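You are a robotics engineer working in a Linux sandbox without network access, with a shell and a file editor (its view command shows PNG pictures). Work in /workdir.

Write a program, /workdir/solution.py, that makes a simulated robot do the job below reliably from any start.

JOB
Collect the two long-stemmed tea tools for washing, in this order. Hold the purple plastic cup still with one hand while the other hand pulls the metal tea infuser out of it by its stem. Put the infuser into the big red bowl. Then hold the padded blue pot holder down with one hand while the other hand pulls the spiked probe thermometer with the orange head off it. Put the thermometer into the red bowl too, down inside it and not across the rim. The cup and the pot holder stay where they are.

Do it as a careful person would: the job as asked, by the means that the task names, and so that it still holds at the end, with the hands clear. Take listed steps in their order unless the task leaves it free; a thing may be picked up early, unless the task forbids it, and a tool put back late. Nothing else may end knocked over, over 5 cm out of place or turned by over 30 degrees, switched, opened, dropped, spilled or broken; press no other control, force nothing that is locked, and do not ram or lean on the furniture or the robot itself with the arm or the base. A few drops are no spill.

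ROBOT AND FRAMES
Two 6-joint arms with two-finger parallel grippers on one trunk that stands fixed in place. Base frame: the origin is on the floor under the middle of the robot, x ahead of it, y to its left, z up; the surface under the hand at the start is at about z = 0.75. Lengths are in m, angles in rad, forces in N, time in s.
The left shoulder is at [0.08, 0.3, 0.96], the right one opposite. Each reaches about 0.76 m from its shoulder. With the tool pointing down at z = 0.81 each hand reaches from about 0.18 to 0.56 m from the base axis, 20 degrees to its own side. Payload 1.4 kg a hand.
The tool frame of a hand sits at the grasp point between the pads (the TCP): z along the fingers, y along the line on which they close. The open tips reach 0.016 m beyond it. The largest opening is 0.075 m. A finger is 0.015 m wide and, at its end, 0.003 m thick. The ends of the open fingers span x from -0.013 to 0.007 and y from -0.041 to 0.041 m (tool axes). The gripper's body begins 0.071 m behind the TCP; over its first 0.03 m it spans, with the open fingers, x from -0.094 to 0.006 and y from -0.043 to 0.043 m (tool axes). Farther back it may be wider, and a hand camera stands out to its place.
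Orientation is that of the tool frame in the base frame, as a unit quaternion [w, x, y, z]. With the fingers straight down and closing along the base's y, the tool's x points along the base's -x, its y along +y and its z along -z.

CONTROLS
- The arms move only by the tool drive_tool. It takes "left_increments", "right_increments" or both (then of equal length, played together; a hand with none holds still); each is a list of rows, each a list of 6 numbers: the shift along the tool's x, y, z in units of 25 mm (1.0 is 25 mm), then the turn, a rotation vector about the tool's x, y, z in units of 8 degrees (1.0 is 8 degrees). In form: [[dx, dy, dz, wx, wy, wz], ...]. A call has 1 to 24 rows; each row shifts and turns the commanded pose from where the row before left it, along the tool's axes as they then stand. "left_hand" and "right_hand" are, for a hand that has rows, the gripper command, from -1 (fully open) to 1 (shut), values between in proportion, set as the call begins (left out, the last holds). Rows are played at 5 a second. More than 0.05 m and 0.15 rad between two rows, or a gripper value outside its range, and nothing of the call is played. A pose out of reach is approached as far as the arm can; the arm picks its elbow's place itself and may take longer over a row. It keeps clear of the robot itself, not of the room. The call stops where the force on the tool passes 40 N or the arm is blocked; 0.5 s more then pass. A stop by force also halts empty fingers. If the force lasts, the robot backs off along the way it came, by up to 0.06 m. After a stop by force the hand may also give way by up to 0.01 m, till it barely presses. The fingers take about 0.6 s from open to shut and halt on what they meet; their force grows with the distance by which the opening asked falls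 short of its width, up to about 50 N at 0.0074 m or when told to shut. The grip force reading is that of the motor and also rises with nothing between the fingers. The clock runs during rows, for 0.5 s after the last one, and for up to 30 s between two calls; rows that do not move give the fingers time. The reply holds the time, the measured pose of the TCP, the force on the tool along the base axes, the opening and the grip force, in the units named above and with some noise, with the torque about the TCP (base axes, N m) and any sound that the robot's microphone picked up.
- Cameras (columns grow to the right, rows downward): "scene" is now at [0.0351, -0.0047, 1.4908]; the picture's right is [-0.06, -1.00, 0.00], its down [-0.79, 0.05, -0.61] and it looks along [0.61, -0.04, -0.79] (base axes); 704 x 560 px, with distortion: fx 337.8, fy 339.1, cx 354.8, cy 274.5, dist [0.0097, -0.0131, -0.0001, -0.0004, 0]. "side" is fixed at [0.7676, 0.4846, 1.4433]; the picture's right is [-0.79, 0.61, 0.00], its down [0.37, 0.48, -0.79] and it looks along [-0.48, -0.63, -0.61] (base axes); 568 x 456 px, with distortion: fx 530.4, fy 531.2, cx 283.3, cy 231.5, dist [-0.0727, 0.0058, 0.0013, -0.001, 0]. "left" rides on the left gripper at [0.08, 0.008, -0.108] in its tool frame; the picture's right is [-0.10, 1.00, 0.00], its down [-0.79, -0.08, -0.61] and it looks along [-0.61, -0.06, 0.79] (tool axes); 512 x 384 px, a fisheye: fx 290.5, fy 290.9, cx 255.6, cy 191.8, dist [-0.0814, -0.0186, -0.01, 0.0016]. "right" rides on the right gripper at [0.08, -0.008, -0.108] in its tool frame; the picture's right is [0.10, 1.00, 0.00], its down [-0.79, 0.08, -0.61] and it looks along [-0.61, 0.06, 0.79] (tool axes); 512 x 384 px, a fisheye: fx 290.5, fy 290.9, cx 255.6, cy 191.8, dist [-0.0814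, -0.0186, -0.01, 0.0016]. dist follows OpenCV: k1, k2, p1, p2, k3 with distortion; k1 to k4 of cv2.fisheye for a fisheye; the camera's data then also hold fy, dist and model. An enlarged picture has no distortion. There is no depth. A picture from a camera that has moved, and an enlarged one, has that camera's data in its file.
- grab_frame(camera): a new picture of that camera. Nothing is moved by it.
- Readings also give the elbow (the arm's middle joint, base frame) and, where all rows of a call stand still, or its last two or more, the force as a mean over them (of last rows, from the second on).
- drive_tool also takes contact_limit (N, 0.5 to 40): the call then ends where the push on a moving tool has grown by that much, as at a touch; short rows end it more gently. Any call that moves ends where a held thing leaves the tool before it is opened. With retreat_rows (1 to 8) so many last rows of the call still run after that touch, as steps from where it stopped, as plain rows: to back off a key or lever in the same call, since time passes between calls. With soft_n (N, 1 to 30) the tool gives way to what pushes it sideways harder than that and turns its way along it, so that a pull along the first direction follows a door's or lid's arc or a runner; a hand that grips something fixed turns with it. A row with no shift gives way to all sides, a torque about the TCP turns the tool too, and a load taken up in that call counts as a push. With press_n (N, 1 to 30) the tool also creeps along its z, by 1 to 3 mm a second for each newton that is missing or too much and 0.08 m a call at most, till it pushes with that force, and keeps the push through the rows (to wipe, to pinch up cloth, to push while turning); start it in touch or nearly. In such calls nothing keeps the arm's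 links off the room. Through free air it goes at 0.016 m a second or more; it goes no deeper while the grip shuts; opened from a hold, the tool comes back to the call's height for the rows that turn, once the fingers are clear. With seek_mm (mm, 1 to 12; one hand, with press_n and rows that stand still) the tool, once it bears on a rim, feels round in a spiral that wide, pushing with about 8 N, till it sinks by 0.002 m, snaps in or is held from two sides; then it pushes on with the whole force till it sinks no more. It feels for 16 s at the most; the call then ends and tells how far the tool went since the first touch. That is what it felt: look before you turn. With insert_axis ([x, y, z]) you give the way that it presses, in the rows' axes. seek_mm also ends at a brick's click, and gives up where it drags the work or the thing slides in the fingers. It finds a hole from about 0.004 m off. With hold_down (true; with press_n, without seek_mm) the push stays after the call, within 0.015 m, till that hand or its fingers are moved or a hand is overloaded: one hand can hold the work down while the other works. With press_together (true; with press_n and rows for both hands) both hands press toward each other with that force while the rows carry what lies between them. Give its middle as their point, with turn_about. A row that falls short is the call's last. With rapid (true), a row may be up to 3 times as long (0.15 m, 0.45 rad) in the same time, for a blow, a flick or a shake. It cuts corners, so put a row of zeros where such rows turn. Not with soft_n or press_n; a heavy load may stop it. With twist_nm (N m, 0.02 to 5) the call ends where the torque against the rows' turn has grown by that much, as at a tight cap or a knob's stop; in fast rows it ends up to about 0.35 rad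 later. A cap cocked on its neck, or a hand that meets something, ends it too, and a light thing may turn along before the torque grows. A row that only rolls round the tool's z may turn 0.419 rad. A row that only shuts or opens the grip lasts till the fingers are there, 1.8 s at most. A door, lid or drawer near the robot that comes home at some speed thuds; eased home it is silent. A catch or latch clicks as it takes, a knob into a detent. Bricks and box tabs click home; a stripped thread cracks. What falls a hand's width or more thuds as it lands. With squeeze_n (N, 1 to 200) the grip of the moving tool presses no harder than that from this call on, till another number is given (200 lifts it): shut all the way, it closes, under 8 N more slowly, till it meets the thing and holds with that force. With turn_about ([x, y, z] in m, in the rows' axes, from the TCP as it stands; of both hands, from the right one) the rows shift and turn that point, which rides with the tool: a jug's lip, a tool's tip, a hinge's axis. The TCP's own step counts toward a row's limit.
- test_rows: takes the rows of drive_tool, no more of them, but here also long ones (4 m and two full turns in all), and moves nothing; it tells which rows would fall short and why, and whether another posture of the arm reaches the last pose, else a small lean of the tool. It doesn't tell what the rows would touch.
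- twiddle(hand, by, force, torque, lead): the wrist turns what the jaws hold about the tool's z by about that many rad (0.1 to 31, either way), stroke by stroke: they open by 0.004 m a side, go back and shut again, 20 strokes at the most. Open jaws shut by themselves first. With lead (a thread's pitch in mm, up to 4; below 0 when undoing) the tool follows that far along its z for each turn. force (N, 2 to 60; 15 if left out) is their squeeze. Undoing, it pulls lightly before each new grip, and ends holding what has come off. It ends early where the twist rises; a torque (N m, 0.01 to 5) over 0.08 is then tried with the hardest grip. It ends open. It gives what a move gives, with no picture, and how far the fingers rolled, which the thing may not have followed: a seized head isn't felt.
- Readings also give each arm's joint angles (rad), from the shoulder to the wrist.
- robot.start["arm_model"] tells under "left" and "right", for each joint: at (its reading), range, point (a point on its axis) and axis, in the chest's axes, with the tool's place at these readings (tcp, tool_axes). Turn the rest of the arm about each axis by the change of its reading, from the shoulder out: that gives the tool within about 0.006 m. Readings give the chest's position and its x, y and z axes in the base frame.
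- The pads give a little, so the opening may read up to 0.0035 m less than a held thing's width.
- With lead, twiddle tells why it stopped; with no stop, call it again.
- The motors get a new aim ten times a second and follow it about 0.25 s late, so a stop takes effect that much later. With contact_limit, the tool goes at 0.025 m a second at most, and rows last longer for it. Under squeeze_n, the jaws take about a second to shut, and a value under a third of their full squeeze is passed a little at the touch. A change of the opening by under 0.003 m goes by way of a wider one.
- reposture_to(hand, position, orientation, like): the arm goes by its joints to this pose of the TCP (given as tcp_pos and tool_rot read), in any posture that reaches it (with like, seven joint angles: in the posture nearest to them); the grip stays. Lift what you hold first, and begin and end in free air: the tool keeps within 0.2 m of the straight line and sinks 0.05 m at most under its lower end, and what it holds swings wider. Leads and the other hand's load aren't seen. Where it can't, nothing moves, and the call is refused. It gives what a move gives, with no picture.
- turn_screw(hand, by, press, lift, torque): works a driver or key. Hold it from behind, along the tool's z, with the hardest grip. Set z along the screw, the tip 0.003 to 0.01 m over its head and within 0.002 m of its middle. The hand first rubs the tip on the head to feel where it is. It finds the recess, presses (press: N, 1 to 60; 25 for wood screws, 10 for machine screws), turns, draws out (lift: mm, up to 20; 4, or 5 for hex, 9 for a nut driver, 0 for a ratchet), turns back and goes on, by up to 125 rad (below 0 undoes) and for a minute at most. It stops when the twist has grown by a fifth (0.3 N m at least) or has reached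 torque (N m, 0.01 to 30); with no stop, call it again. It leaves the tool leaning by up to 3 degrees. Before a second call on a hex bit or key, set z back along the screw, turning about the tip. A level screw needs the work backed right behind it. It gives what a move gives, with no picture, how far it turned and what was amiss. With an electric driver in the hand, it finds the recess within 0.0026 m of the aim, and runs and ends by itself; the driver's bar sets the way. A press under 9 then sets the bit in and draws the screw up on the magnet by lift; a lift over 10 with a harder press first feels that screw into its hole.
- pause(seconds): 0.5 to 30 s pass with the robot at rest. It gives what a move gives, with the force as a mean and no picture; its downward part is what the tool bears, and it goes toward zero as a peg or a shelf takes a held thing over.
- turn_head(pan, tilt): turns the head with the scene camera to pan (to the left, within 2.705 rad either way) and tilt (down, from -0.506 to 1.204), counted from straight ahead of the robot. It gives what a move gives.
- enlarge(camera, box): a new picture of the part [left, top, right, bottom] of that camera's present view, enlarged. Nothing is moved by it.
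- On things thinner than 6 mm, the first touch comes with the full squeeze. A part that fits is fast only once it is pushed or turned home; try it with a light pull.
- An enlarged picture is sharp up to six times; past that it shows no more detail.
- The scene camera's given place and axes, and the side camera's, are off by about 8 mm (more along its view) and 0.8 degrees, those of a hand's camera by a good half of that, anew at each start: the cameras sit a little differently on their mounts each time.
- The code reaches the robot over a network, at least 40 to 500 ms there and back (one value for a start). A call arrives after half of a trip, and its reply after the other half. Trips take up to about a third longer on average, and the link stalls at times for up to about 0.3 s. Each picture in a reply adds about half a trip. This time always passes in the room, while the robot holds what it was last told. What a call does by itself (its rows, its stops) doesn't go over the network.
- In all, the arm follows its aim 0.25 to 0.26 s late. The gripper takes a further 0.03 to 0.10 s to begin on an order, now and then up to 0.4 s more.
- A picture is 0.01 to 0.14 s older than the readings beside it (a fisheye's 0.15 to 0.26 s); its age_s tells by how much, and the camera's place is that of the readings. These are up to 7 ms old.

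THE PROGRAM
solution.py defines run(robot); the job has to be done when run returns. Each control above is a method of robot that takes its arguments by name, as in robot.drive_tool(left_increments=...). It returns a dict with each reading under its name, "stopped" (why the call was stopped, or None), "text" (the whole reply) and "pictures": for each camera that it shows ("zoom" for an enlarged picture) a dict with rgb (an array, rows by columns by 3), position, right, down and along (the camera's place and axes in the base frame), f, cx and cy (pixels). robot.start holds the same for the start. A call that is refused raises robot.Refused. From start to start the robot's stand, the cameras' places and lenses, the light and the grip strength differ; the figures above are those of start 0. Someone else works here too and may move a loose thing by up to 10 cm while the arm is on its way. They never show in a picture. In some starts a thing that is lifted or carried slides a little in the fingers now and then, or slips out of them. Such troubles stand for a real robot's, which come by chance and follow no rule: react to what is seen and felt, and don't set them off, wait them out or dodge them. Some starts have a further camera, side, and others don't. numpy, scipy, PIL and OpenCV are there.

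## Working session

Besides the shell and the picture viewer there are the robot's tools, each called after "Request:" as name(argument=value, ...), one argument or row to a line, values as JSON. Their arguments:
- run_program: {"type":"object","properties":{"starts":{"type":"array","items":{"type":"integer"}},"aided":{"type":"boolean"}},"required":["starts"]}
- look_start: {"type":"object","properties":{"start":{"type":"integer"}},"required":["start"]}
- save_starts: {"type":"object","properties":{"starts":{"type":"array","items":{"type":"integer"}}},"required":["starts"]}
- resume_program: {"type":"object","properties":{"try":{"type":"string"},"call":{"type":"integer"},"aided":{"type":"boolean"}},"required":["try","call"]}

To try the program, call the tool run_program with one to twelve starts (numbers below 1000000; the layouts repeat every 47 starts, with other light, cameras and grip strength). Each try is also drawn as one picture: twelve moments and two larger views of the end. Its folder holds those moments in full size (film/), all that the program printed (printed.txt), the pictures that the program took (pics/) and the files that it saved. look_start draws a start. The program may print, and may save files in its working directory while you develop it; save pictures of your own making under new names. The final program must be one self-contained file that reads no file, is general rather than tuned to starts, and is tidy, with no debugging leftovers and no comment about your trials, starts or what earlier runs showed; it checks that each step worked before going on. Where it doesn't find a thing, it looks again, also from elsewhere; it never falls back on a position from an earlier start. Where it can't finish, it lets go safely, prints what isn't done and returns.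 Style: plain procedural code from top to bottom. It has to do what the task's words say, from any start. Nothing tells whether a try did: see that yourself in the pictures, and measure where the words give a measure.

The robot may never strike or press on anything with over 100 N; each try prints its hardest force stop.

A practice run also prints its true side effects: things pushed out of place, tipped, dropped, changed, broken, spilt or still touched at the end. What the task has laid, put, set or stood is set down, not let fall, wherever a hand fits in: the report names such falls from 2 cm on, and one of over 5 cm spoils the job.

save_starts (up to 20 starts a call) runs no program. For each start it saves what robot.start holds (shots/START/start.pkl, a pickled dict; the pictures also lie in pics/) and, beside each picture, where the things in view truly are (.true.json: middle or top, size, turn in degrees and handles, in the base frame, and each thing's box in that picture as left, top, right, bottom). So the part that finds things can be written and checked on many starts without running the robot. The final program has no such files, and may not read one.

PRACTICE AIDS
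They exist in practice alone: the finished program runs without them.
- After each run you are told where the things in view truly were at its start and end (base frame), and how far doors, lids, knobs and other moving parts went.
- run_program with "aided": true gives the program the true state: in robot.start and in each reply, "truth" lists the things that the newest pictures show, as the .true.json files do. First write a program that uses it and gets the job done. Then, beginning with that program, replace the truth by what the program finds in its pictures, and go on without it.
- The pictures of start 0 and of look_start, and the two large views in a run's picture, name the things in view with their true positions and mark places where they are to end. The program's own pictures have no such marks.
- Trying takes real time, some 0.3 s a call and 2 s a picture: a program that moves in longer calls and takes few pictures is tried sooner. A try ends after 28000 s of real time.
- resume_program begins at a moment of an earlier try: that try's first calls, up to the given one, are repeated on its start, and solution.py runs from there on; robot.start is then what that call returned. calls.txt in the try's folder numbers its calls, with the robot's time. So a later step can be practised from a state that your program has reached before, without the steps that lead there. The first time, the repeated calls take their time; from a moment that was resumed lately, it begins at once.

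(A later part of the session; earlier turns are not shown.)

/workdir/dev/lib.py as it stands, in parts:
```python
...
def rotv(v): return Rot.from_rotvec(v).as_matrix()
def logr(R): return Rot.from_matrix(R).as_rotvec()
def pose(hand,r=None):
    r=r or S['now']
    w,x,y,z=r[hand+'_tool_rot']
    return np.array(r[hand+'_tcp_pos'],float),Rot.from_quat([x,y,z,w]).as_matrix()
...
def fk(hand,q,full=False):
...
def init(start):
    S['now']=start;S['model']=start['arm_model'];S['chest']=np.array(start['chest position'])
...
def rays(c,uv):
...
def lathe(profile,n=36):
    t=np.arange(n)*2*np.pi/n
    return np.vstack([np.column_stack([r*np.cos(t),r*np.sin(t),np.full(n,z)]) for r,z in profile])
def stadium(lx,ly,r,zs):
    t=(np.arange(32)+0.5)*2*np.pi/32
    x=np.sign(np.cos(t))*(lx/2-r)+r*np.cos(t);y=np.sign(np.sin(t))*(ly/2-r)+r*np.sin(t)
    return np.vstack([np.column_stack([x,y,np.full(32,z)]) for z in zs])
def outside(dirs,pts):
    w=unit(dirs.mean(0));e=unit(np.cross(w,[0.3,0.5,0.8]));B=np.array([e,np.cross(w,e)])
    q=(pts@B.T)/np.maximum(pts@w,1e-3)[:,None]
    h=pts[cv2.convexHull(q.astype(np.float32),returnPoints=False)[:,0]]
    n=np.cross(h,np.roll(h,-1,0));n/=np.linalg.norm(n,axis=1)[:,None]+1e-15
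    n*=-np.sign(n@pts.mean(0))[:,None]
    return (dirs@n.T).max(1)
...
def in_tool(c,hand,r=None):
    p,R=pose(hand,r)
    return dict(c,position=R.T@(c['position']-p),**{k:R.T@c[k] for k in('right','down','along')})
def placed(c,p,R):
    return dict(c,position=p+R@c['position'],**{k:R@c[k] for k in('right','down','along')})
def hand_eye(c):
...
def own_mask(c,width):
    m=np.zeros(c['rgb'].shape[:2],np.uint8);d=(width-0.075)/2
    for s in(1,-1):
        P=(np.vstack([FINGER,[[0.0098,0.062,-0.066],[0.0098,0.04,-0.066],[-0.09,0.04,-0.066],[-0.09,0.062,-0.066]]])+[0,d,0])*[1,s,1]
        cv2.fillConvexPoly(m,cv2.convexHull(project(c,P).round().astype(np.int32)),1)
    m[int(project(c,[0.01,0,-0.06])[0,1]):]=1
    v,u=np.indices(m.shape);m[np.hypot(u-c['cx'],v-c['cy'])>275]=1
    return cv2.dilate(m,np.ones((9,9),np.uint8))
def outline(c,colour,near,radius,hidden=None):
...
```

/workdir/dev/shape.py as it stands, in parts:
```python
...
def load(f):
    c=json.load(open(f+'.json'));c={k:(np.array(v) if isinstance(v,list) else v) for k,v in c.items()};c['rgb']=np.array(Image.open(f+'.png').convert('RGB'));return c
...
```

View /workdir/dev/m.png

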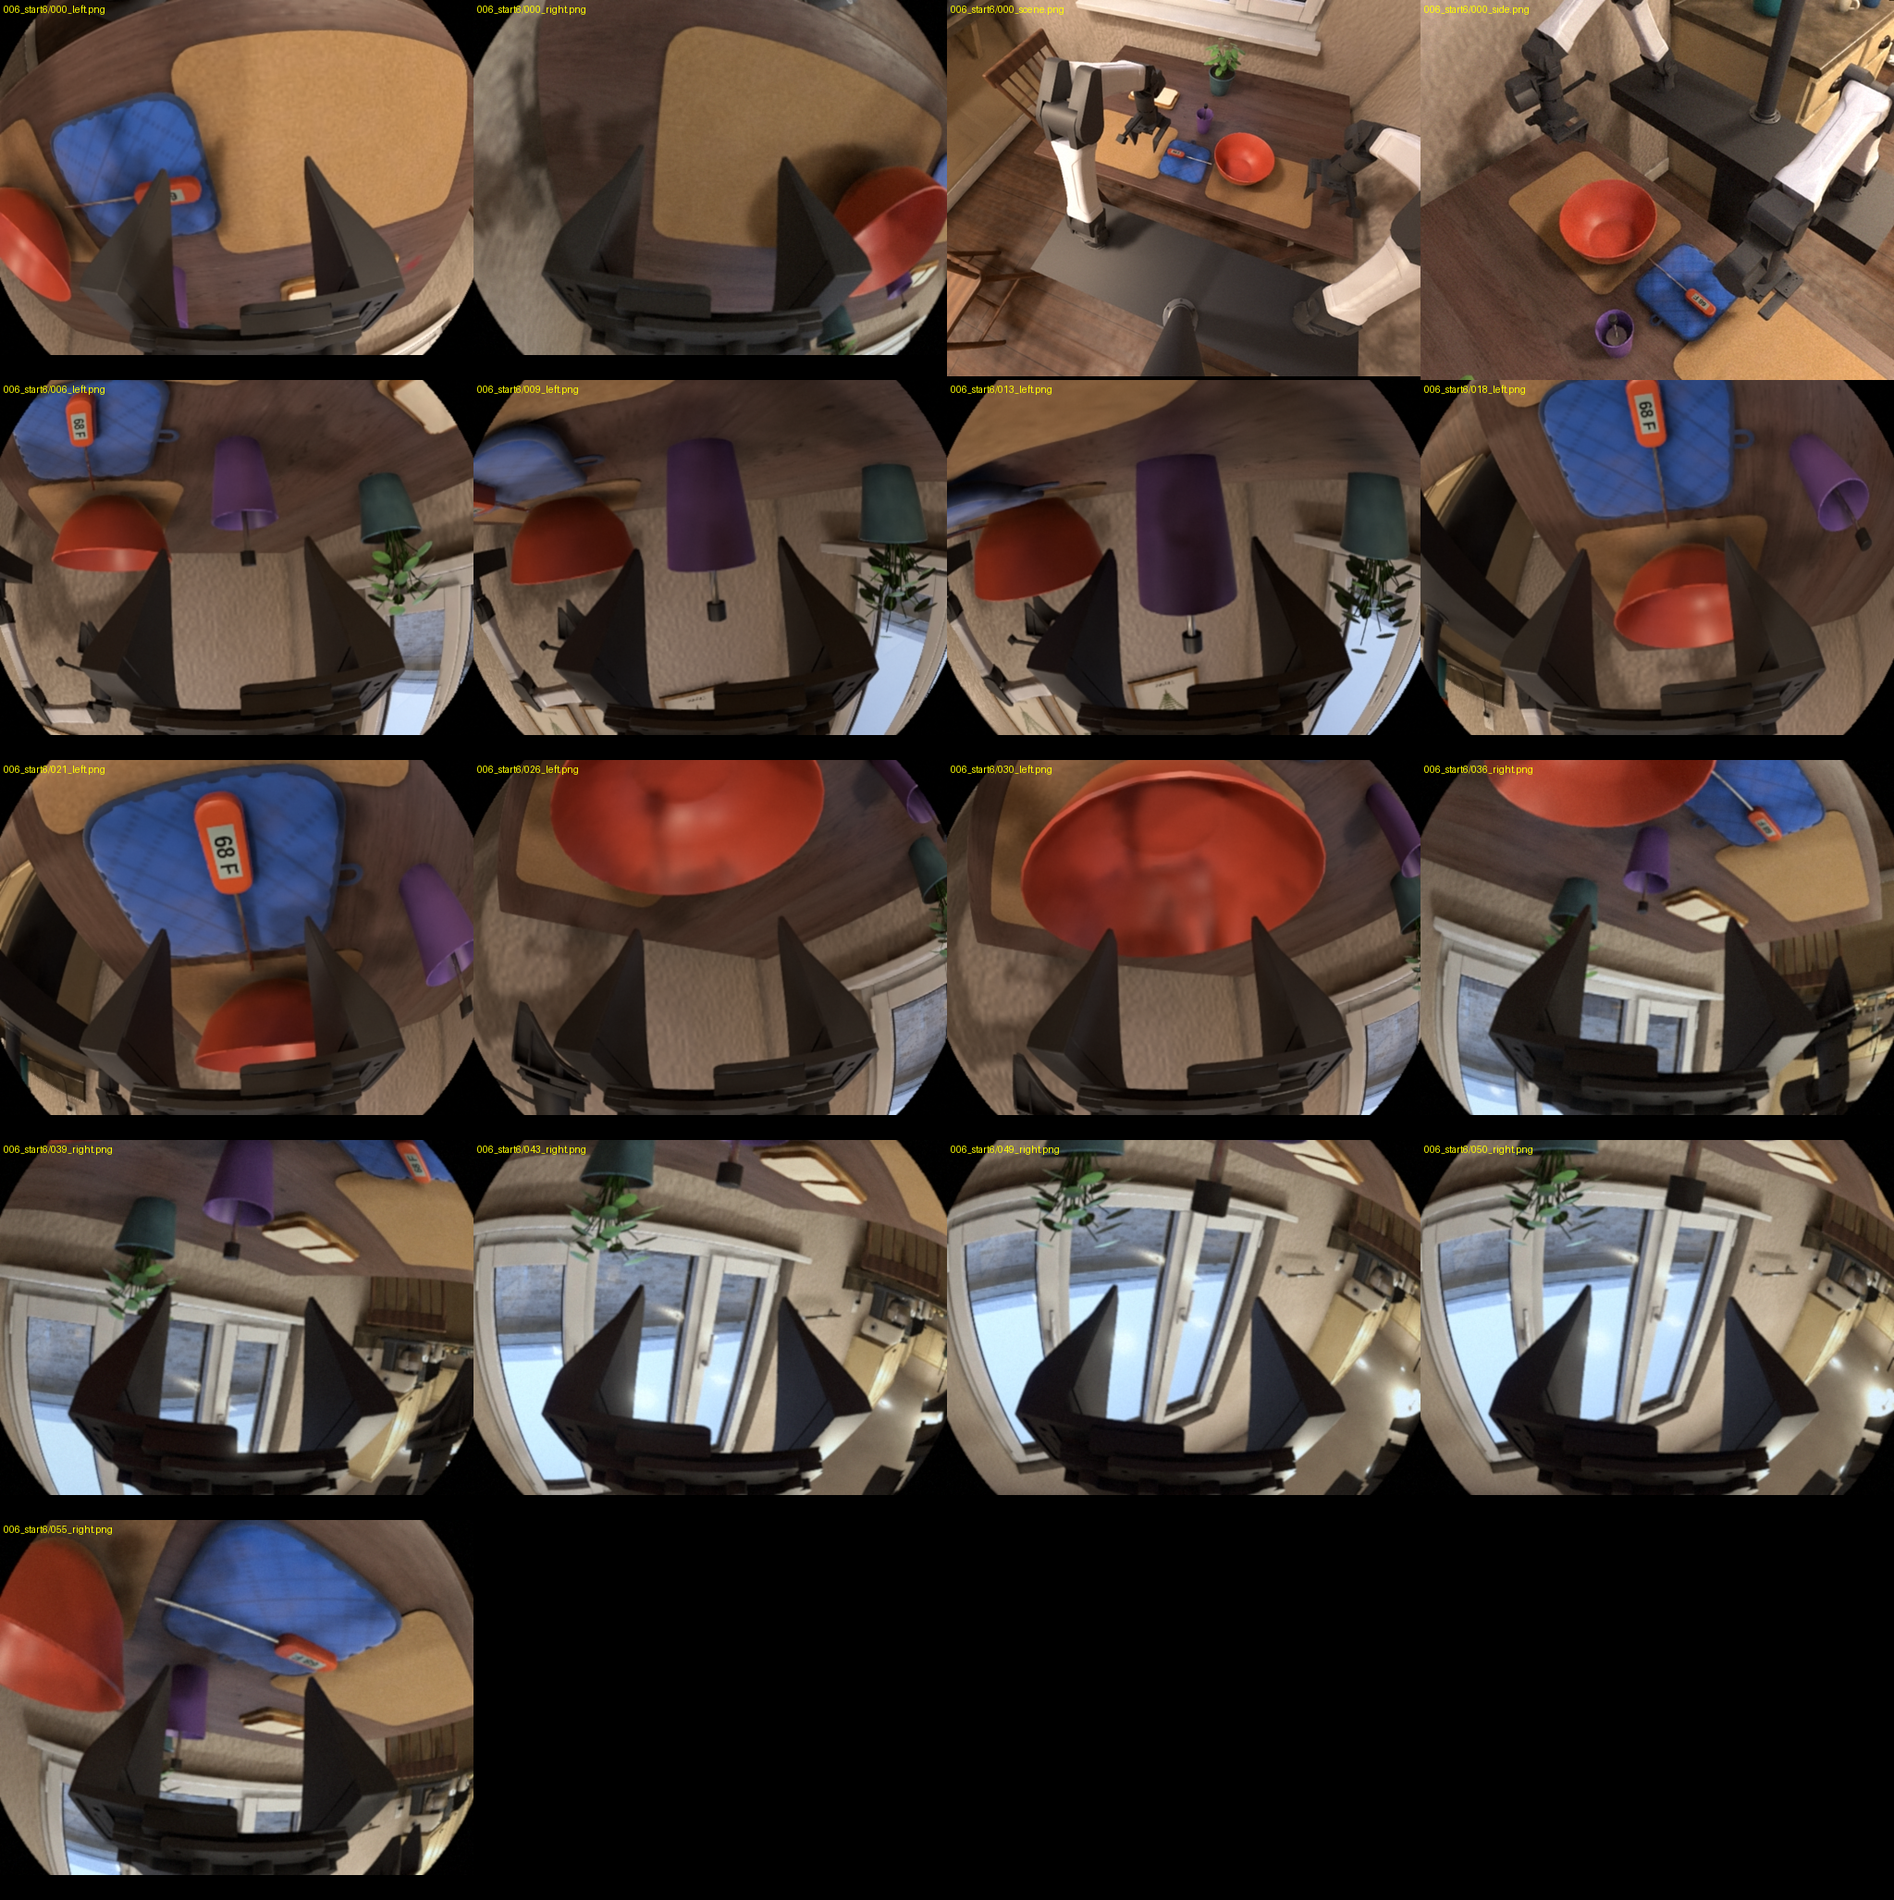

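```bash
cd /workdir && cat > dev/e5.py <<'EOF'
import pickle,sys,time
sys.path.insert(0,'dev')
from lib import *
from scipy.sparse import lil_matrix
views=[]
for run in ['006_start6','006_start9','006_start10']:
  log,truth,mv=pickle.load(open(f'runs/{run}/log.pkl','rb'))
  t={x['name']:np.array(x['centre']) for x in truth if 'centre' in x}
  he={}
  for h,c,r in log:
    c=in_tool(c,h,r)
    if h not in he: he[h]=hand_eye(c)[0]
    c['position']=c['position']+he[h];p,R=pose(h,r);hid=own_mask(c,r[h+'_gripper_width'])
    o={}
    for k,col,P,rad in [('cup','purple',t['purple plastic cup'],0.07),('bowl','red',t['popcorn bowl'],0.1),('pad','blue',t['pot holder'],0.1),('head','red',t['probe thermometer']+[0,0.058,0],0.04)]:
        uv=outline(placed(c,p,R),col,P,rad,hid)
        if uv is not None and len(uv)>60:o[k]=uv
    views.append(dict(run=run,h=h,c=c,p=p,R=R,o=o,t=t,q=np.array(r[h+'_joint angles'])))
    print(run,h,{k:len(v) for k,v in o.items()})
pickle.dump(views,open('dev/views.pkl','wb'))
EOF
python3 dev/e5.py
```

```text
006_start6 left {'bowl': 148, 'pad': 359}
006_start6 right {'bowl': 178}
006_start6 left {'cup': 275, 'bowl': 239, 'pad': 172, 'head': 128}
006_start6 left {'cup': 413, 'bowl': 316, 'pad': 111}
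006_start6 left {'cup': 485, 'bowl': 322}
006_start6 left {'cup': 244, 'bowl': 248, 'pad': 270, 'head': 157}
006_start6 left {'cup': 258, 'bowl': 129, 'pad': 595, 'head': 264}
006_start6 left {'cup': 71, 'bowl': 440}
006_start6 left {'cup': 90, 'bowl': 600}
006_start6 right {'cup': 193, 'bowl': 272, 'pad': 160}
006_start6 right {'cup': 232, 'pad': 104}
006_start6 right {}
006_start6 right {}
006_start6 right {}
006_start6 right {'cup': 140, 'bowl': 325, 'pad': 411, 'head': 109}
006_start9 left {'bowl': 172, 'pad': 375, 'head': 119}
006_start9 right {'bowl': 214}
006_start9 left {'cup': 260, 'bowl': 290, 'pad': 143, 'head': 105}
006_start9 left {'cup': 366, 'bowl': 342, 'pad': 138, 'head': 65}
006_start9 left {'cup': 428, 'bowl': 357, 'pad': 108}
006_start9 left {'cup': 235, 'bowl': 224, 'pad': 241, 'head': 107}
006_start9 left {'cup': 280, 'bowl': 142, 'pad': 463, 'head': 247}
006_start9 left {'bowl': 341}
006_start9 left {'bowl': 463}
006_start9 right {'cup': 189, 'bowl': 296, 'pad': 182}
006_start9 right {'cup': 240, 'pad': 108}
006_start9 right {}
006_start9 right {'cup': 110}
006_start9 right {'cup': 197, 'bowl': 341, 'pad': 170}
006_start9 right {'cup': 161, 'bowl': 299, 'pad': 384, 'head': 93}
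006_start10 left {'bowl': 99, 'pad': 349, 'head': 111}
006_start10 right {'bowl': 440}
006_start10 left {'cup': 271, 'bowl': 242, 'pad': 142, 'head': 96}
006_start10 left {'cup': 397, 'bowl': 295, 'pad': 99}
006_start10 left {'cup': 474, 'bowl': 330, 'pad': 69}
006_start10 left {'cup': 239, 'bowl': 246, 'pad': 249, 'head': 117}
006_start10 left {'cup': 260, 'bowl': 130, 'pad': 415, 'head': 269}
006_start10 left {'cup': 213, 'bowl': 264, 'pad': 220, 'head': 91}
006_start10 left {'cup': 90, 'bowl': 505}
006_start10 right {'cup': 189, 'bowl': 295, 'pad': 173, 'head': 77}
006_start10 right {'cup': 249, 'pad': 99}
006_start10 right {}
006_start10 right {'cup': 93}
006_start10 right {'cup': 192, 'bowl': 337, 'pad': 163}
006_start10 right {'cup': 180, 'bowl': 306, 'pad': 311, 'head': 104}
```

```bash
cd /workdir && cat > dev/e6.py <<'EOF'
import pickle,sys,time
sys.path.insert(0,'dev')
from lib import *
from scipy.sparse import lil_matrix
views=[v for v in pickle.load(open('dev/views.pkl','rb')) if len(v['o'])>=2]
names='cup0 cup1 b0 b1 b2 b3 b4 b5 b6 b7 plx ply pr pdx pdy pz0 pz1 hl hw hr hdy hz0 hz1 hbev bias'.split()
s0=np.array([0.0263,0.036,0.05,0.067,0.081,0.09,0.098,0.103,0.107,0.11,0.18,0.18,0.03,-0.01,0,0.752,0.760,0.075,0.028,0.012,0.058,0.765,0.775,0.003,0.0005])
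BZ=[0,0.015,0.03,0.043,0.06,0.078,0.096,0.101]
def models(s,t):
    d=dict(zip(names,s));Z=np.array([1,1,0])
    return dict(cup=lathe([(d['cup0'],0.75),(d['cup1'],0.845)],48)+t['purple plastic cup']*Z,
      bowl=lathe([(r,z+0.754) for r,z in zip(s[2:10],BZ)],48)+t['popcorn bowl']*Z,
      pad=stadium(d['plx'],d['ply'],d['pr'],[d['pz0'],d['pz1']])+t['pot holder']*Z+[d['pdx'],d['pdy'],0],
      head=np.vstack([stadium(d['hw'],d['hl'],d['hr'],[d['hz0'],d['hz1']]),stadium(d['hw']-2*d['hbev'],d['hl']-2*d['hbev'],d['hr']-d['hbev'],[0.7625,0.7785])])+t['probe thermometer']*Z+[0,d['hdy'],0])
for v in views:
    v['D']={k:rays(v['c'],uv[::4]) for k,uv in v['o'].items()}
def vres(v,x,s,split=False):
    M=models(s,v['t']);R=rotv(x[3:])@v['R'];p=v['p']+x[:3]
    r={k:outside(D,(M[k]-p)@R-v['c']['position'])*v['c']['f']+s[-1]*1000 for k,D in v['D'].items()}
    return r if split else np.concatenate(list(r.values())+[x[:3]/0.05,x[3:]/0.2])
X=[]
for v in views:
    o=least_squares(lambda x:vres(v,x,s0),np.zeros(6),loss='soft_l1',x_scale=0.01);o=least_squares(lambda x:vres(v,x,s0),o.x,loss='cauchy',x_scale=0.01);X.append(o.x)
n=len(s0)
def res(z): return np.concatenate([vres(v,z[n+6*i:n+6*i+6],z[:n]) for i,v in enumerate(views)]+[(z[:n]-s0)/0.005])
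z=np.r_[s0,np.ravel(X)]
for it in range(12):
    r=res(z);J=np.zeros((len(r),len(z)))
    for k in range(n):
        d=z.copy();d[k]+=1e-5;J[:,k]=(res(d)-r)/1e-5
    o=0
    for i,v in enumerate(views):
        x=z[n+6*i:n+6*i+6];r0=vres(v,x,z[:n])
        for k in range(6):
            d=x.copy();d[k]+=1e-5;J[o:o+len(r0),n+6*i+k]=(vres(v,d,z[:n])-r0)/1e-5
        o+=len(r0)
    w=1/(1+(r/0.8)**2);z-=np.linalg.solve(J.T@(J*w[:,None]),J.T@(w*r))
    print(it,np.median(abs(r)).round(3))
print({k:round(x*1000,1) for k,x in zip(names,z[:n])})
for i,v in enumerate(views):
    x=z[n+6*i:n+6*i+6];v['x']=x
    print(v['run'],v['h'],(x[:3]*1000).round(1),np.degrees(x[3:]).round(1),'tool',np.degrees(v['R'].T@x[3:]).round(1),{k:round(float(np.median(abs(r))),2) for k,r in vres(v,x,z[:n],True).items()})
pickle.dump(views,open('dev/views2.pkl','wb'))
EOF
time python3 dev/e6.py
```

```text
0 0.64
1 0.51
2 0.487
3 0.522
4 0.543
5 0.537
6 0.523
7 0.518
8 0.514
9 0.516
10 0.512
11 0.513
{'cup0': np.float64(26.9), 'cup1': np.float64(35.7), 'b0': np.float64(50.9), 'b1': np.float64(67.4), 'b2': np.float64(80.6), 'b3': np.float64(91.3), 'b4': np.float64(97.3), 'b5': np.float64(102.8), 'b6': np.float64(107.0), 'b7': np.float64(110.1), 'plx': np.float64(182.9), 'ply': np.float64(187.1), 'pr': np.float64(34.1), 'pdx': np.float64(-11.7), 'pdy': np.float64(-0.2), 'pz0': np.float64(758.6), 'pz1': np.float64(757.1), 'hl': np.float64(76.4), 'hw': np.float64(27.8), 'hr': np.float64(13.0), 'hdy': np.float64(57.7), 'hz0': np.float64(766.0), 'hz1': np.float64(773.4), 'hbev': np.float64(4.2), 'bias': np.float64(1.2)}
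006_start6 left [5.5 0.8 3.1] [ 1.3  3.4 -3.8] tool [-1.3  3.4  3.8] {'bowl': 0.39, 'pad': 0.74}
006_start6 left [ 1.7 -5.9 -5.6] [ 2.2  0.8 -2.2] tool [1.3 2.3 1.8] {'cup': 0.42, 'bowl': 0.32, 'pad': 2.52, 'head': 0.45}
006_start6 left [ 5.5 -3.7 -5.1] [ 2.1 -0.6 -1. ] tool [0.3 1.7 1.7] {'cup': 0.43, 'bowl': 0.3, 'pad': 13.07}
006_start6 left [ 5.9 -1.9 -8.4] [ 2.5  0.2 -0.2] tool [-0.2  2.4  0.8] {'cup': 0.58, 'bowl': 0.35}
006_start6 left [ 1.9  0.4 -3.3] [ 1.9  0.6 -2.6] tool [1.3 1.8 2.3] {'cup': 0.71, 'bowl': 0.49, 'pad': 2.21, 'head': 0.3}
006_start6 left [ 2.5 -0.3 -2.5] [ 1.5  0.4 -2.9] tool [1.3 1.5 2.7] {'cup': 0.53, 'bowl': 0.44, 'pad': 1.4, 'head': 0.31}
006_start6 left [ 6.3  4.4 -6.6] [ 4.2  0.2 -2. ] tool [-1.3  3.1  3.2] {'cup': 0.52, 'bowl': 0.28}
006_start6 left [ 3.8  3.7 -6.5] [ 4.4  0.3 -2.6] tool [-1.   3.3  3.8] {'cup': 0.5, 'bowl': 0.36}
006_start6 right [1.1 3.7 0.4] [-2.8 -2.2  3.7] tool [ 0.8 -0.3 -5.1] {'cup': 0.65, 'bowl': 0.35, 'pad': 1.06}
006_start6 right [ 7.8 -0.   3.3] [-3.3 -1.3  5.7] tool [-2.3  0.7 -6.2] {'cup': 0.32, 'pad': 1.39}
006_start6 right [ 2.7  2.  -4.2] [-2.8 -1.8  4.1] tool [ 0.3 -0.7 -5.2] {'cup': 0.36, 'bowl': 0.75, 'pad': 1.33, 'head': 0.39}
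006_start9 left [ 3.1 -1.8 -0.4] [-2.8 -4.   1.6] tool [ 2.8 -4.1 -1.6] {'bowl': 0.4, 'pad': 0.92, 'head': 0.43}
006_start9 left [-4.5  1.8 10.6] [-2.9 -3.7  0. ] tool [-1.4 -4.2  1.3] {'cup': 0.5, 'bowl': 0.39, 'pad': 2.83, 'head': 0.3}
006_start9 left [-8.2  3.6 14.4] [-2.2 -3.3 -0.9] tool [-0.3 -3.3  2.4] {'cup': 0.27, 'bowl': 0.39, 'pad': 4.89, 'head': 0.91}
006_start9 left [-11.2   6.6  14.7] [-2.3 -3.4 -0.9] tool [-0.  -3.4  2.4] {'cup': 0.28, 'bowl': 0.49, 'pad': 18.22}
006_start9 left [-3.7 -4.8  1.8] [-4.7 -3.   1.6] tool [-3.3 -4.6 -0.6] {'cup': 0.53, 'bowl': 0.56, 'pad': 1.8, 'head': 0.28}
006_start9 left [-2.7 -5.3  2.3] [-4.6 -2.9  1.4] tool [-3.2 -4.6 -0.5] {'cup': 0.42, 'bowl': 0.31, 'pad': 1.11, 'head': 0.45}
006_start9 right [-1.2  2.7 -0.9] [-4.2 -1.6  1.5] tool [ 2.7  0.9 -3.8] {'cup': 0.39, 'bowl': 0.41, 'pad': 0.98}
006_start9 right [-4.1  0.  -3.9] [-4.1 -1.8  0.4] tool [ 2.4  0.8 -3.7] {'cup': 0.22, 'pad': 1.28}
006_start9 right [1.2 4.5 0.6] [-4.3 -0.8  2.2] tool [ 2.2  2.5 -3.7] {'cup': 0.32, 'bowl': 0.37, 'pad': 0.74}
006_start9 right [ 4.1 -1.8 -2.7] [-3.9 -2.   1.9] tool [ 2.5 -0.6 -4. ] {'cup': 0.64, 'bowl': 0.52, 'pad': 1.96, 'head': 0.67}
006_start10 left [2.1 1.5 3.3] [-0.2  0.8  1.3] tool [ 0.2  0.8 -1.3] {'bowl': 0.29, 'pad': 1.3, 'head': 0.25}
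006_start10 left [-1.3  3.8 -0.3] [-0.8  1.3  1. ] tool [ 0.3 -0.1 -1.8] {'cup': 0.37, 'bowl': 0.24, 'pad': 5.08, 'head': 0.38}
006_start10 left [-2.7  4.5 -1.2] [-0.8  1.5  0.7] tool [ 0.2 -0.2 -1.8] {'cup': 0.32, 'bowl': 0.32, 'pad': 12.8}
006_start10 left [-2.   5.3 -1.4] [-0.4  1.9  0.5] tool [ 0.2  0.4 -2. ] {'cup': 0.35, 'bowl': 0.36, 'pad': 21.99}
006_start10 left [-1.6  4.2 -2.3] [-0.7  0.6  1.8] tool [ 0.  -0.7 -1.9] {'cup': 0.44, 'bowl': 0.64, 'pad': 2.81, 'head': 0.38}
006_start10 left [-1.8  2.5 -1.4] [-0.6  0.8  1.2] tool [ 0.4 -0.6 -1.4] {'cup': 0.5, 'bowl': 0.49, 'pad': 2.01, 'head': 0.27}
006_start10 left [-0.2  3.7 -1.5] [-0.4  1.1  1.4] tool [ 0.6 -0.4 -1.7] {'cup': 0.4, 'bowl': 0.77, 'pad': 1.84, 'head': 0.35}
006_start10 left [ 1.7  5.8 -1.9] [ 0.9  1.5 -0.1] tool [ 0.4  1.8 -0.1] {'cup': 0.55, 'bowl': 0.37}
006_start10 right [-0.5 -0.6 -2.2] [-2.3  0.1  1.4] tool [ 0.7  1.4 -2.3] {'cup': 0.47, 'bowl': 0.4, 'pad': 1.18, 'head': 0.35}
006_start10 right [-12.1  -4.7  -9.8] [-1.3 -2.7 -1.2] tool [ 2.5 -1.5 -1.2] {'cup': 0.56, 'pad': 2.01}
006_start10 right [ 0.7 -1.3  1.1] [-1.8  0.5  1.7] tool [ 0.1  1.6 -1.9] {'cup': 0.47, 'bowl': 0.39, 'pad': 1.04}
006_start10 right [ 4.2 -6.2 -4.3] [-2.4 -0.2  2.3] tool [ 0.6  0.7 -3.2] {'cup': 0.63, 'bowl': 0.38, 'pad': 5.03, 'head': 0.84}
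real	0m21.868s
user	0m23.174s
sys	0m0.178s
```

```bash
cd /workdir && sed -e "s/^views=.*/views=pickle.load(open('dev\/views.pkl','rb'))\nfor v in views: v['o'].pop('pad',0)\nviews=[v for v in views if len(v['o'])>=2]/" dev/e6.py > dev/e6b.py && python3 dev/e6b.py | sed 's/np.float64//g' | tail -32
cat > dev/e7.py <<'EOF'
import pickle,sys,time
sys.path.insert(0,'dev')
from lib import *
views=pickle.load(open('dev/views2.pkl','rb'))
for run in ['006_start6','006_start9','006_start10']:
  n=run.split('start')[1]
  init(pickle.load(open(f'shots/{n}/start.pkl','rb')))
  for h in ('left','right'):
    V=[v for v in views if v['run']==run and v['h']==h]
    def pred(v,z):
        dq=np.zeros(7);dq[[0,1,3,4,5,6]]=z[:6]
        p0,R0=fk(h,v['q']);p1,R1=fk(h,v['q']+dq)
        R=R1@rotv(z[6:9])
        return np.r_[p1-p0+z[9:12]+R0@z[12:15],logr(R@R0.T)]
    def res(z): return np.concatenate([(pred(v,z)-v['x'])/[.002,.002,.002,.01,.01,.01] for v in V]+[z[:6]/0.04,z[6:9]/0.01,z[9:12]/0.003,z[12:]/0.002])
    o=least_squares(res,np.zeros(15),loss='soft_l1')
    print(run,h,'dq',np.degrees(o.x[:6]).round(1),'rot',np.degrees(o.x[6:9]).round(1),'shift',(o.x[9:]*1000).round(1))
    for v in V:
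        e=pred(v,o.x)-v['x'];print('     ',(e[:3]*1000).round(1),np.degrees(e[3:]).round(1),list(v['o']))
EOF
python3 dev/e7.py
```

```text
10 0.362
11 0.369
{'cup0': (26.8), 'cup1': (35.4), 'b0': (51.1), 'b1': (67.5), 'b2': (80.6), 'b3': (91.3), 'b4': (97.0), 'b5': (103.0), 'b6': (107.0), 'b7': (109.2), 'plx': (180.0), 'ply': (180.0), 'pr': (30.0), 'pdx': (-10.0), 'pdy': (0.0), 'pz0': (752.0), 'pz1': (760.0), 'hl': (75.6), 'hw': (27.4), 'hr': (12.8), 'hdy': (57.9), 'hz0': (766.1), 'hz1': (774.3), 'hbev': (3.7), 'bias': (1.0)}
006_start6 left [ 1.6 -5.5 -5.7] [ 2.2  0.8 -2.2] tool [1.3 2.3 1.8] {'cup': 0.41, 'bowl': 0.27, 'head': 0.51}
006_start6 left [ 5.6 -3.9 -4.5] [ 2.5 -0.3 -1. ] tool [0.4 2.2 1.5] {'cup': 0.35, 'bowl': 0.3}
006_start6 left [ 5.8 -1.8 -8.4] [ 2.6  0.2 -0.1] tool [-0.2  2.5  0.7] {'cup': 0.49, 'bowl': 0.34}
006_start6 left [ 2.1  0.  -2.9] [ 2.   0.7 -2.6] tool [1.4 2.  2.3] {'cup': 0.71, 'bowl': 0.44, 'head': 0.31}
006_start6 left [ 2.6 -0.7 -2.4] [ 1.8  0.5 -2.9] tool [1.4 1.8 2.6] {'cup': 0.49, 'bowl': 0.41, 'head': 0.29}
006_start6 left [ 6.7  3.4 -7.4] [ 4.3  0.2 -1.8] tool [-1.5  3.2  3.1] {'cup': 0.54, 'bowl': 0.29}
006_start6 left [ 4.4  2.8 -7. ] [ 4.4  0.2 -2.4] tool [-1.1  3.3  3.6] {'cup': 0.43, 'bowl': 0.4}
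006_start6 right [ 0.7  4.1 -1.6] [-2.9 -2.6  3.8] tool [ 1.  -0.6 -5.3] {'cup': 0.54, 'bowl': 0.41}
006_start6 right [-2.7  0.9 -1.3] [-2.4 -1.5  3.9] tool [ 0.  -0.6 -4.7] {'cup': 0.34, 'bowl': 0.64, 'head': 0.5}
006_start9 left [-1.3 -2.3  3.6] [-2.  -4.9  2. ] tool [ 2.  -5.  -1.9] {'bowl': 0.43, 'head': 0.39}
006_start9 left [-4.3  1.8 11. ] [-2.8 -3.6 -0. ] tool [-1.3 -4.1  1.3] {'cup': 0.47, 'bowl': 0.48, 'head': 0.25}
006_start9 left [-8.5  4.1 14.2] [-2.3 -3.4 -0.8] tool [-0.4 -3.4  2.4] {'cup': 0.27, 'bowl': 0.45, 'head': 0.87}
006_start9 left [-10.8   6.3  15.3] [-1.8 -2.9 -0.9] tool [ 0.1 -2.8  2.3] {'cup': 0.23, 'bowl': 0.44}
006_start9 left [-2.9 -5.8  3.4] [-4.1 -2.6  1.5] tool [-3.  -4.1 -0.6] {'cup': 0.48, 'bowl': 0.57, 'head': 0.28}
006_start9 left [-2.3 -5.   3.9] [-4.1 -2.7  1.3] tool [-3.  -4.1 -0.4] {'cup': 0.38, 'bowl': 0.35, 'head': 0.31}
006_start9 right [ 1.   1.2 -0.7] [-3.8 -1.2  1.6] tool [ 2.2  1.  -3.5] {'cup': 0.36, 'bowl': 0.35}
006_start9 right [ 1.   4.6 -0.6] [-4.2 -1.   2.2] tool [ 2.2  2.3 -3.7] {'cup': 0.24, 'bowl': 0.42}
006_start9 right [ 0.4 -2.1 -0.9] [-3.6 -1.9  1.6] tool [ 2.4 -0.6 -3.6] {'cup': 0.51, 'bowl': 0.45, 'head': 0.77}
006_start10 left [-1.  -1.5 -0.1] [-0.2 -0.8  1.6] tool [ 0.2 -0.8 -1.6] {'bowl': 0.4, 'head': 0.2}
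006_start10 left [-1.8  4.2 -0.3] [-0.8  1.2  1.1] tool [ 0.3 -0.2 -1.8] {'cup': 0.35, 'bowl': 0.25, 'head': 0.25}
006_start10 left [-2.4  4.2 -0.4] [-0.4  1.9  0.6] tool [ 0.3  0.3 -2. ] {'cup': 0.32, 'bowl': 0.27}
006_start10 left [-1.9  5.2 -1.1] [-0.1  2.2  0.5] tool [ 0.3  0.7 -2.1] {'cup': 0.33, 'bowl': 0.37}
006_start10 left [-2.4  4.1 -3.5] [-0.8  0.2  1.9] tool [-0.4 -0.8 -1.9] {'cup': 0.39, 'bowl': 0.54, 'head': 0.35}
006_start10 left [-2.   2.1 -1.9] [-0.6  0.6  1.3] tool [ 0.2 -0.6 -1.4] {'cup': 0.44, 'bowl': 0.43, 'head': 0.26}
006_start10 left [1.9 2.4 1. ] [0.3 1.7 1.3] tool [ 1.3  0.2 -1.8] {'cup': 0.4, 'bowl': 0.69, 'head': 0.33}
006_start10 left [ 2.2  4.9 -2.6] [0.9 1.5 0.1] tool [ 0.3  1.7 -0.4] {'cup': 0.88, 'bowl': 0.36}
006_start10 right [ 0.3 -1.7 -2.6] [-2.1  0.2  1.6] tool [ 0.4  1.3 -2.2] {'cup': 0.6, 'bowl': 0.39, 'head': 0.29}
006_start10 right [ 0.1 -0.5 -0.4] [-1.8  0.2  1.6] tool [ 0.3  1.4 -1.9] {'cup': 0.68, 'bowl': 0.41}
006_start10 right [ 3.6 -6.  -3.2] [-2.4  0.1  2.1] tool [ 0.6  0.9 -3. ] {'cup': 0.69, 'bowl': 0.41, 'head': 0.39}
006_start6 left dq [ 0.3  0.7 -0.7  2.4  1.1 -3. ] rot [-0.5  0.5  0.1] shift [ 7.  -2.2  0.2 -1.3  0.2  1.1]
      [ 1.5  2.8 -0.3] [ 0.2 -0.3  0.4] ['cup', 'bowl', 'head']
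      [-1.2  0.5 -2.6] [-0.2  0.2  0.2] ['cup', 'bowl']
      [-0.4 -1.5  0.6] [-0.3 -0.4 -0.2] ['cup', 'bowl']
      [ 0.3 -0.6  0. ] [ 0.1  0.1 -0.4] ['cup', 'bowl', 'head']
      [-0.5 -0.  -0.6] [ 0.3  0.3 -0.1] ['cup', 'bowl', 'head']
      [-2.   0.1  1. ] [-0.3  0.  -0.2] ['cup', 'bowl']
      [0.7 0.4 1. ] [-0.4  0.   0.4] ['cup', 'bowl']
006_start6 right dq [ 1.   0.2  0.4 -1.   1.  -4.1] rot [ 0.1  0.  -0.1] shift [ 0.1 -0.2  0.2 -0.2 -0.2  0. ]
      [-0.2 -0.9 -0. ] [ 0.4  0.4 -0. ] ['cup', 'bowl']
      [ 0.2  1.  -0.1] [-0.2 -0.3 -0. ] ['cup', 'bowl', 'head']
006_start9 left dq [-0.7 -1.3  1.7 -4.5 -2.4  1. ] rot [ 0.1 -0.2 -0. ] shift [-12.5   0.8  -0.2   0.2  -0.1  -1.7]
      [ 0.3 -0.2 -3.5] [-0.5  0.6 -0.3] ['bowl', 'head']
      [-0.   0.1  0.1] [ 0.1 -0.   0.3] ['cup', 'bowl', 'head']
      [ 0.6 -0.3 -0. ] [-0.1  0.1  0.4] ['cup', 'bowl', 'head']
      [ 0.7 -2.  -0.1] [-0.5 -0.3  0.2] ['cup', 'bowl']
      [0.2 1.  1. ] [ 0.1  0.1 -0.2] ['cup', 'bowl', 'head']
      [-0.4  0.6  1.1] [0.2 0.1 0. ] ['cup', 'bowl', 'head']
006_start9 right dq [ 1.5  0.4 -0.1  0.6  3.  -2.2] rot [ 0.1  0.2 -0.1] shift [ 1.8  0.9  0.9 -1.7 -0.2  0.3]
      [ 0.1 -0.3 -0.3] [-0.  -0.1 -0. ] ['cup', 'bowl']
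      [-0.  -2.  -1.3] [ 0.4 -0.  -0.1] ['cup', 'bowl']
      [-0.8  1.7  1.1] [-0.1  0.1  0.1] ['cup', 'bowl', 'head']
006_start10 left dq [-0.6  0.1  0.4  0.3 -0.9  0.8] rot [-0.3  0.2 -0. ] shift [ 1.5  0.   0.6 -0.6 -0.2 -0.7]
      [-0.4  1.9 -0.2] [-0.4  1.8 -0.1] ['bowl', 'head']
      [ 0.1 -1.1 -0.8] [ 0.1  0.  -0.1] ['cup', 'bowl', 'head']
      [ 0.3  0.2 -0.5] [-0.2 -0.4  0.1] ['cup', 'bowl']
      [-0.2 -0.4 -0.1] [-0.4 -0.6  0.1] ['cup', 'bowl']
      [ 1.4 -0.9  2.5] [ 0.6  0.8 -0.5] ['cup', 'bowl', 'head']
      [0.3 1.3 1. ] [0.4 0.4 0.1] ['cup', 'bowl', 'head']
      [-2.6  0.4 -1.9] [-0.5 -0.7  0.1] ['cup', 'bowl', 'head']
      [-0.3 -0.9  0.2] [-0.8 -0.2  0.9] ['cup', 'bowl']
006_start10 right dq [ 0.1  0.   0.1  0.9  0.5 -2.1] rot [ 0.   0.1 -0.1] shift [ 1.9  0.9  0.1 -1.3  0.   0.7]
      [ 0.6 -0.9  0.1] [-0.  -0.1  0.1] ['cup', 'bowl', 'head']
      [ 0.2 -1.  -1.6] [0.2 0.1 0.3] ['cup', 'bowl']
      [-2.1  1.7  1.3] [-0.   0.  -0.5] ['cup', 'bowl', 'head']
```

```bash
cd /workdir && cat > dev/e8.py <<'EOF'
import pickle,sys,time
sys.path.insert(0,'dev')
from lib import *
s=pickle.load(open('shots/6/start.pkl','rb'));init(s)
for h in('left','right'):
    for k,v in s['arm_model'][h].items():print(h,k,v)
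log,truth,mv=pickle.load(open('runs/006_start6/log.pkl','rb'))
for h,c,r in log:
    p,R=pose(h,r);a,b=fk(h,r[h+'_joint angles']);print(h,((a-p)*1000).round(1),np.degrees(logr(b@R.T)).round(2),r[h+'_joint angles'])
print(log[3][2]['text'])
print({k:v for k,v in s['pictures']['left'].items() if k!='rgb'})
EOF
python3 dev/e8.py; cat runs/006_start6/calls.txt | head -20
```

```text
left at [0.00489, 0.46583, 0.0, 1.62717, 1.04336, 1.57935, -0.00367]
left range [[-2.58309, 3.01942], [-1.53589, 2.05949], [0.0, 0.0], [0.03491, 3.05433], [-1.53589, 1.53589], [0.03491, 3.10669], [-2.05949, 2.05949]]
left point [[0.06, 0.3, -0.0409], [0.08, 0.2999, 0.0], [0.08, 0.2999, 0.0], [0.1986, 0.2993, 0.2359], [0.4408, 0.2981, 0.1657], [0.4807, 0.298, 0.0919], [0.4414, 0.2985, 0.0564]]
left axis [[0.0, 0.0, -1.0], [0.0048, 1.0, 0.0], [0.0, 0.0, 0.0], [0.0048, 1.0, 0.0], [0.0048, 1.0, 0.0], [1.0, -0.0048, 0.0053], [-0.0053, -0.0085, 1.0]]
left slides [False, False, False, False, False, False, False]
left tcp [0.3981, 0.2999, -0.0748]
left tool_axes [[-1.0, 0.0084, -0.0052], [0.0084, 0.9999, 0.0085], [0.0053, 0.0085, -1.0]]
right at [-0.00262, 0.46705, 0.0, 1.62839, 1.04545, 1.57813, -0.00401]
right range [[-2.58309, 3.01942], [-1.53589, 2.05949], [0.0, 0.0], [0.03491, 3.05433], [-1.53589, 1.53589], [0.03491, 3.10669], [-2.05949, 2.05949]]
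right point [[0.06, -0.3, -0.0409], [0.08, -0.3, 0.0], [0.08, -0.3, 0.0], [0.1989, -0.3003, 0.2357], [0.441, -0.301, 0.165], [0.4805, -0.3011, 0.091], [0.441, -0.3013, 0.0557]]
right axis [[0.0, 0.0, 1.0], [0.0026, 1.0, 0.0], [0.0, 0.0, 0.0], [0.0026, 1.0, 0.0], [0.0026, 1.0, 0.0], [-1.0, 0.0026, -0.0008], [0.0008, -0.0073, -1.0]]
right slides [False, False, False, False, False, False, False]
right tcp [0.3972, -0.3023, -0.0754]
right tool_axes [[-1.0, -0.0014, -0.0008], [-0.0014, 1.0, -0.0073], [0.0008, -0.0073, -1.0]]
left [-0.  -0.3 -0.1] [0.07 0.08 0.01] [0.005, 0.466, 0.0, 1.627, 1.044, 1.58, -0.003]
right [ 0.2  0.1 -0.2] [ 0.05 -0.04 -0.06] [-0.002, 0.468, 0.0, 1.628, 1.045, 1.578, -0.003]
left [-0.1 -0.7 -0.3] [ 0.04  0.08 -0.08] [-0.12, 0.84, 0.0, 0.962, 0.991, 0.85, -1.072]
left [0.1 0.6 0.2] [ 0.03 -0.1   0.13] [-0.098, 1.026, 0.0, 1.079, 0.539, 0.557, -1.005]
left [ 0.2  0.6 -0.1] [ 0.01 -0.01  0.08] [-0.065, 1.068, 0.0, 1.178, 0.239, 0.49, -0.838]
left [ 0.1 -0.  -0. ] [-0.01  0.02 -0.03] [0.236, 0.614, 0.0, 1.225, 1.22, 1.272, -1.323]
left [-0.1 -0.2  0.1] [-0.05 -0.08  0.08] [0.216, 0.675, 0.0, 1.463, 0.932, 1.267, -1.347]
left [-0.1 -0.5  0.9] [-0.07  0.03 -0.04] [0.656, 0.815, 0.0, 0.771, 0.984, 1.499, -0.106]
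left [ 0.1  0.  -0.2] [ 0.02  0.04 -0.06] [0.651, 0.644, 0.0, 1.311, 0.611, 1.499, -0.117]
right [0.2 0.1 0.5] [ 0.04 -0.06 -0.14] [0.688, 0.565, 0.0, 1.089, 0.876, 1.634, 0.094]
right [ 0.5 -0.1  0.2] [-0.06 -0.02 -0.08] [0.672, 0.836, 0.0, 0.998, 0.405, 1.646, 0.059]
right [ 0.6 -0.7 -0.9] [-0.08  0.11 -0.05] [0.661, 1.091, 0.0, 0.656, 0.208, 1.653, 0.031]
right [-0.2  0.3 -0.1] [-0.05 -0.06 -0.08] [0.66, 1.223, 0.0, 0.691, -0.201, 1.655, 0.01]
right [-0.2  0.3 -0.1] [-0.05 -0.06 -0.08] [0.66, 1.223, 0.0, 0.691, -0.201, 1.655, 0.01]
right [ 0.4 -0.4 -0.6] [-0.1  -0.05 -0.04] [0.916, 0.81, 0.0, 1.236, 0.572, 1.89, 0.489]
t: 9.5
left_tcp_pos: [0.6279, 0.2331, 0.8423]
left_tool_rot: [0.429, 0.479, 0.709, -0.289]
left_ft_force: [11.7, 3.6, -1.7]
left_ft_torque: [0.04, 0.04, -0.02]
left_gripper_width: 0.075
left_grip_force: 0.1
left_joint angles: [-0.098, 1.026, 0.0, 1.079, 0.539, 0.557, -1.005]
left_elbow: [0.305, 0.3238, 1.097]
right_tcp_pos: [0.4, -0.2986, 0.981]
right_tool_rot: [0.087, -0.002, 0.996, 0.002]
right_ft_force: [-0.7, 0.5, -1.5]
right_ft_torque: [-0.04, -0.05, 0.0]
right_gripper_width: 0.075
right_grip_force: 0.1
right_joint angles: [0.002, 0.269, 0.0, 1.499, 1.199, 1.567, 0.0]
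right_elbow: [0.1501, -0.3, 1.215]
left joints allow a turn about the tool's z of: [1.047, -3.142]
chest position: [0.0001, -0.0001, 0.96]
chest axes: [[1.0, 0.0, 0.0], [0.0, 1.0, 0.0], [0.0, 0.0, 1.0]]
head pan, tilt: [0.335, 1.091]
{'position': array([0.3178, 0.3073, 0.9925]), 'right': array([0.1066, 0.9942, 0.0097]), 'down': array([ 0.7832, -0.0899,  0.6152]), 'along': array([ 0.6125, -0.058 , -0.7883]), 'f': 290.5, 'cx': 255.6, 'cy': 191.8, 'fy': 290.9, 'dist': array([-0.0814, -0.0186, -0.01  ,  0.0016]), 'model': 'fisheye', 'age_s': 0.199}
1 1.5 s drive_tool
2 2.9 s drive_tool
3 6.1 s drive_tool
4 6.9 s drive_tool
5 7.0 s grab_frame
6 8.7 s drive_tool
7 9.5 s drive_tool
8 9.6 s grab_frame
9 11.1 s drive_tool
10 11.9 s drive_tool
11 12.0 s grab_frame
12 14.2 s drive_tool
13 16.2 s drive_tool
14 17.0 s drive_tool
15 17.1 s grab_frame
16 19.6 s drive_tool
17 20.4 s drive_tool
18 20.4 s grab_frame
19 22.3 s drive_tool
20 24.9 s drive_tool
```

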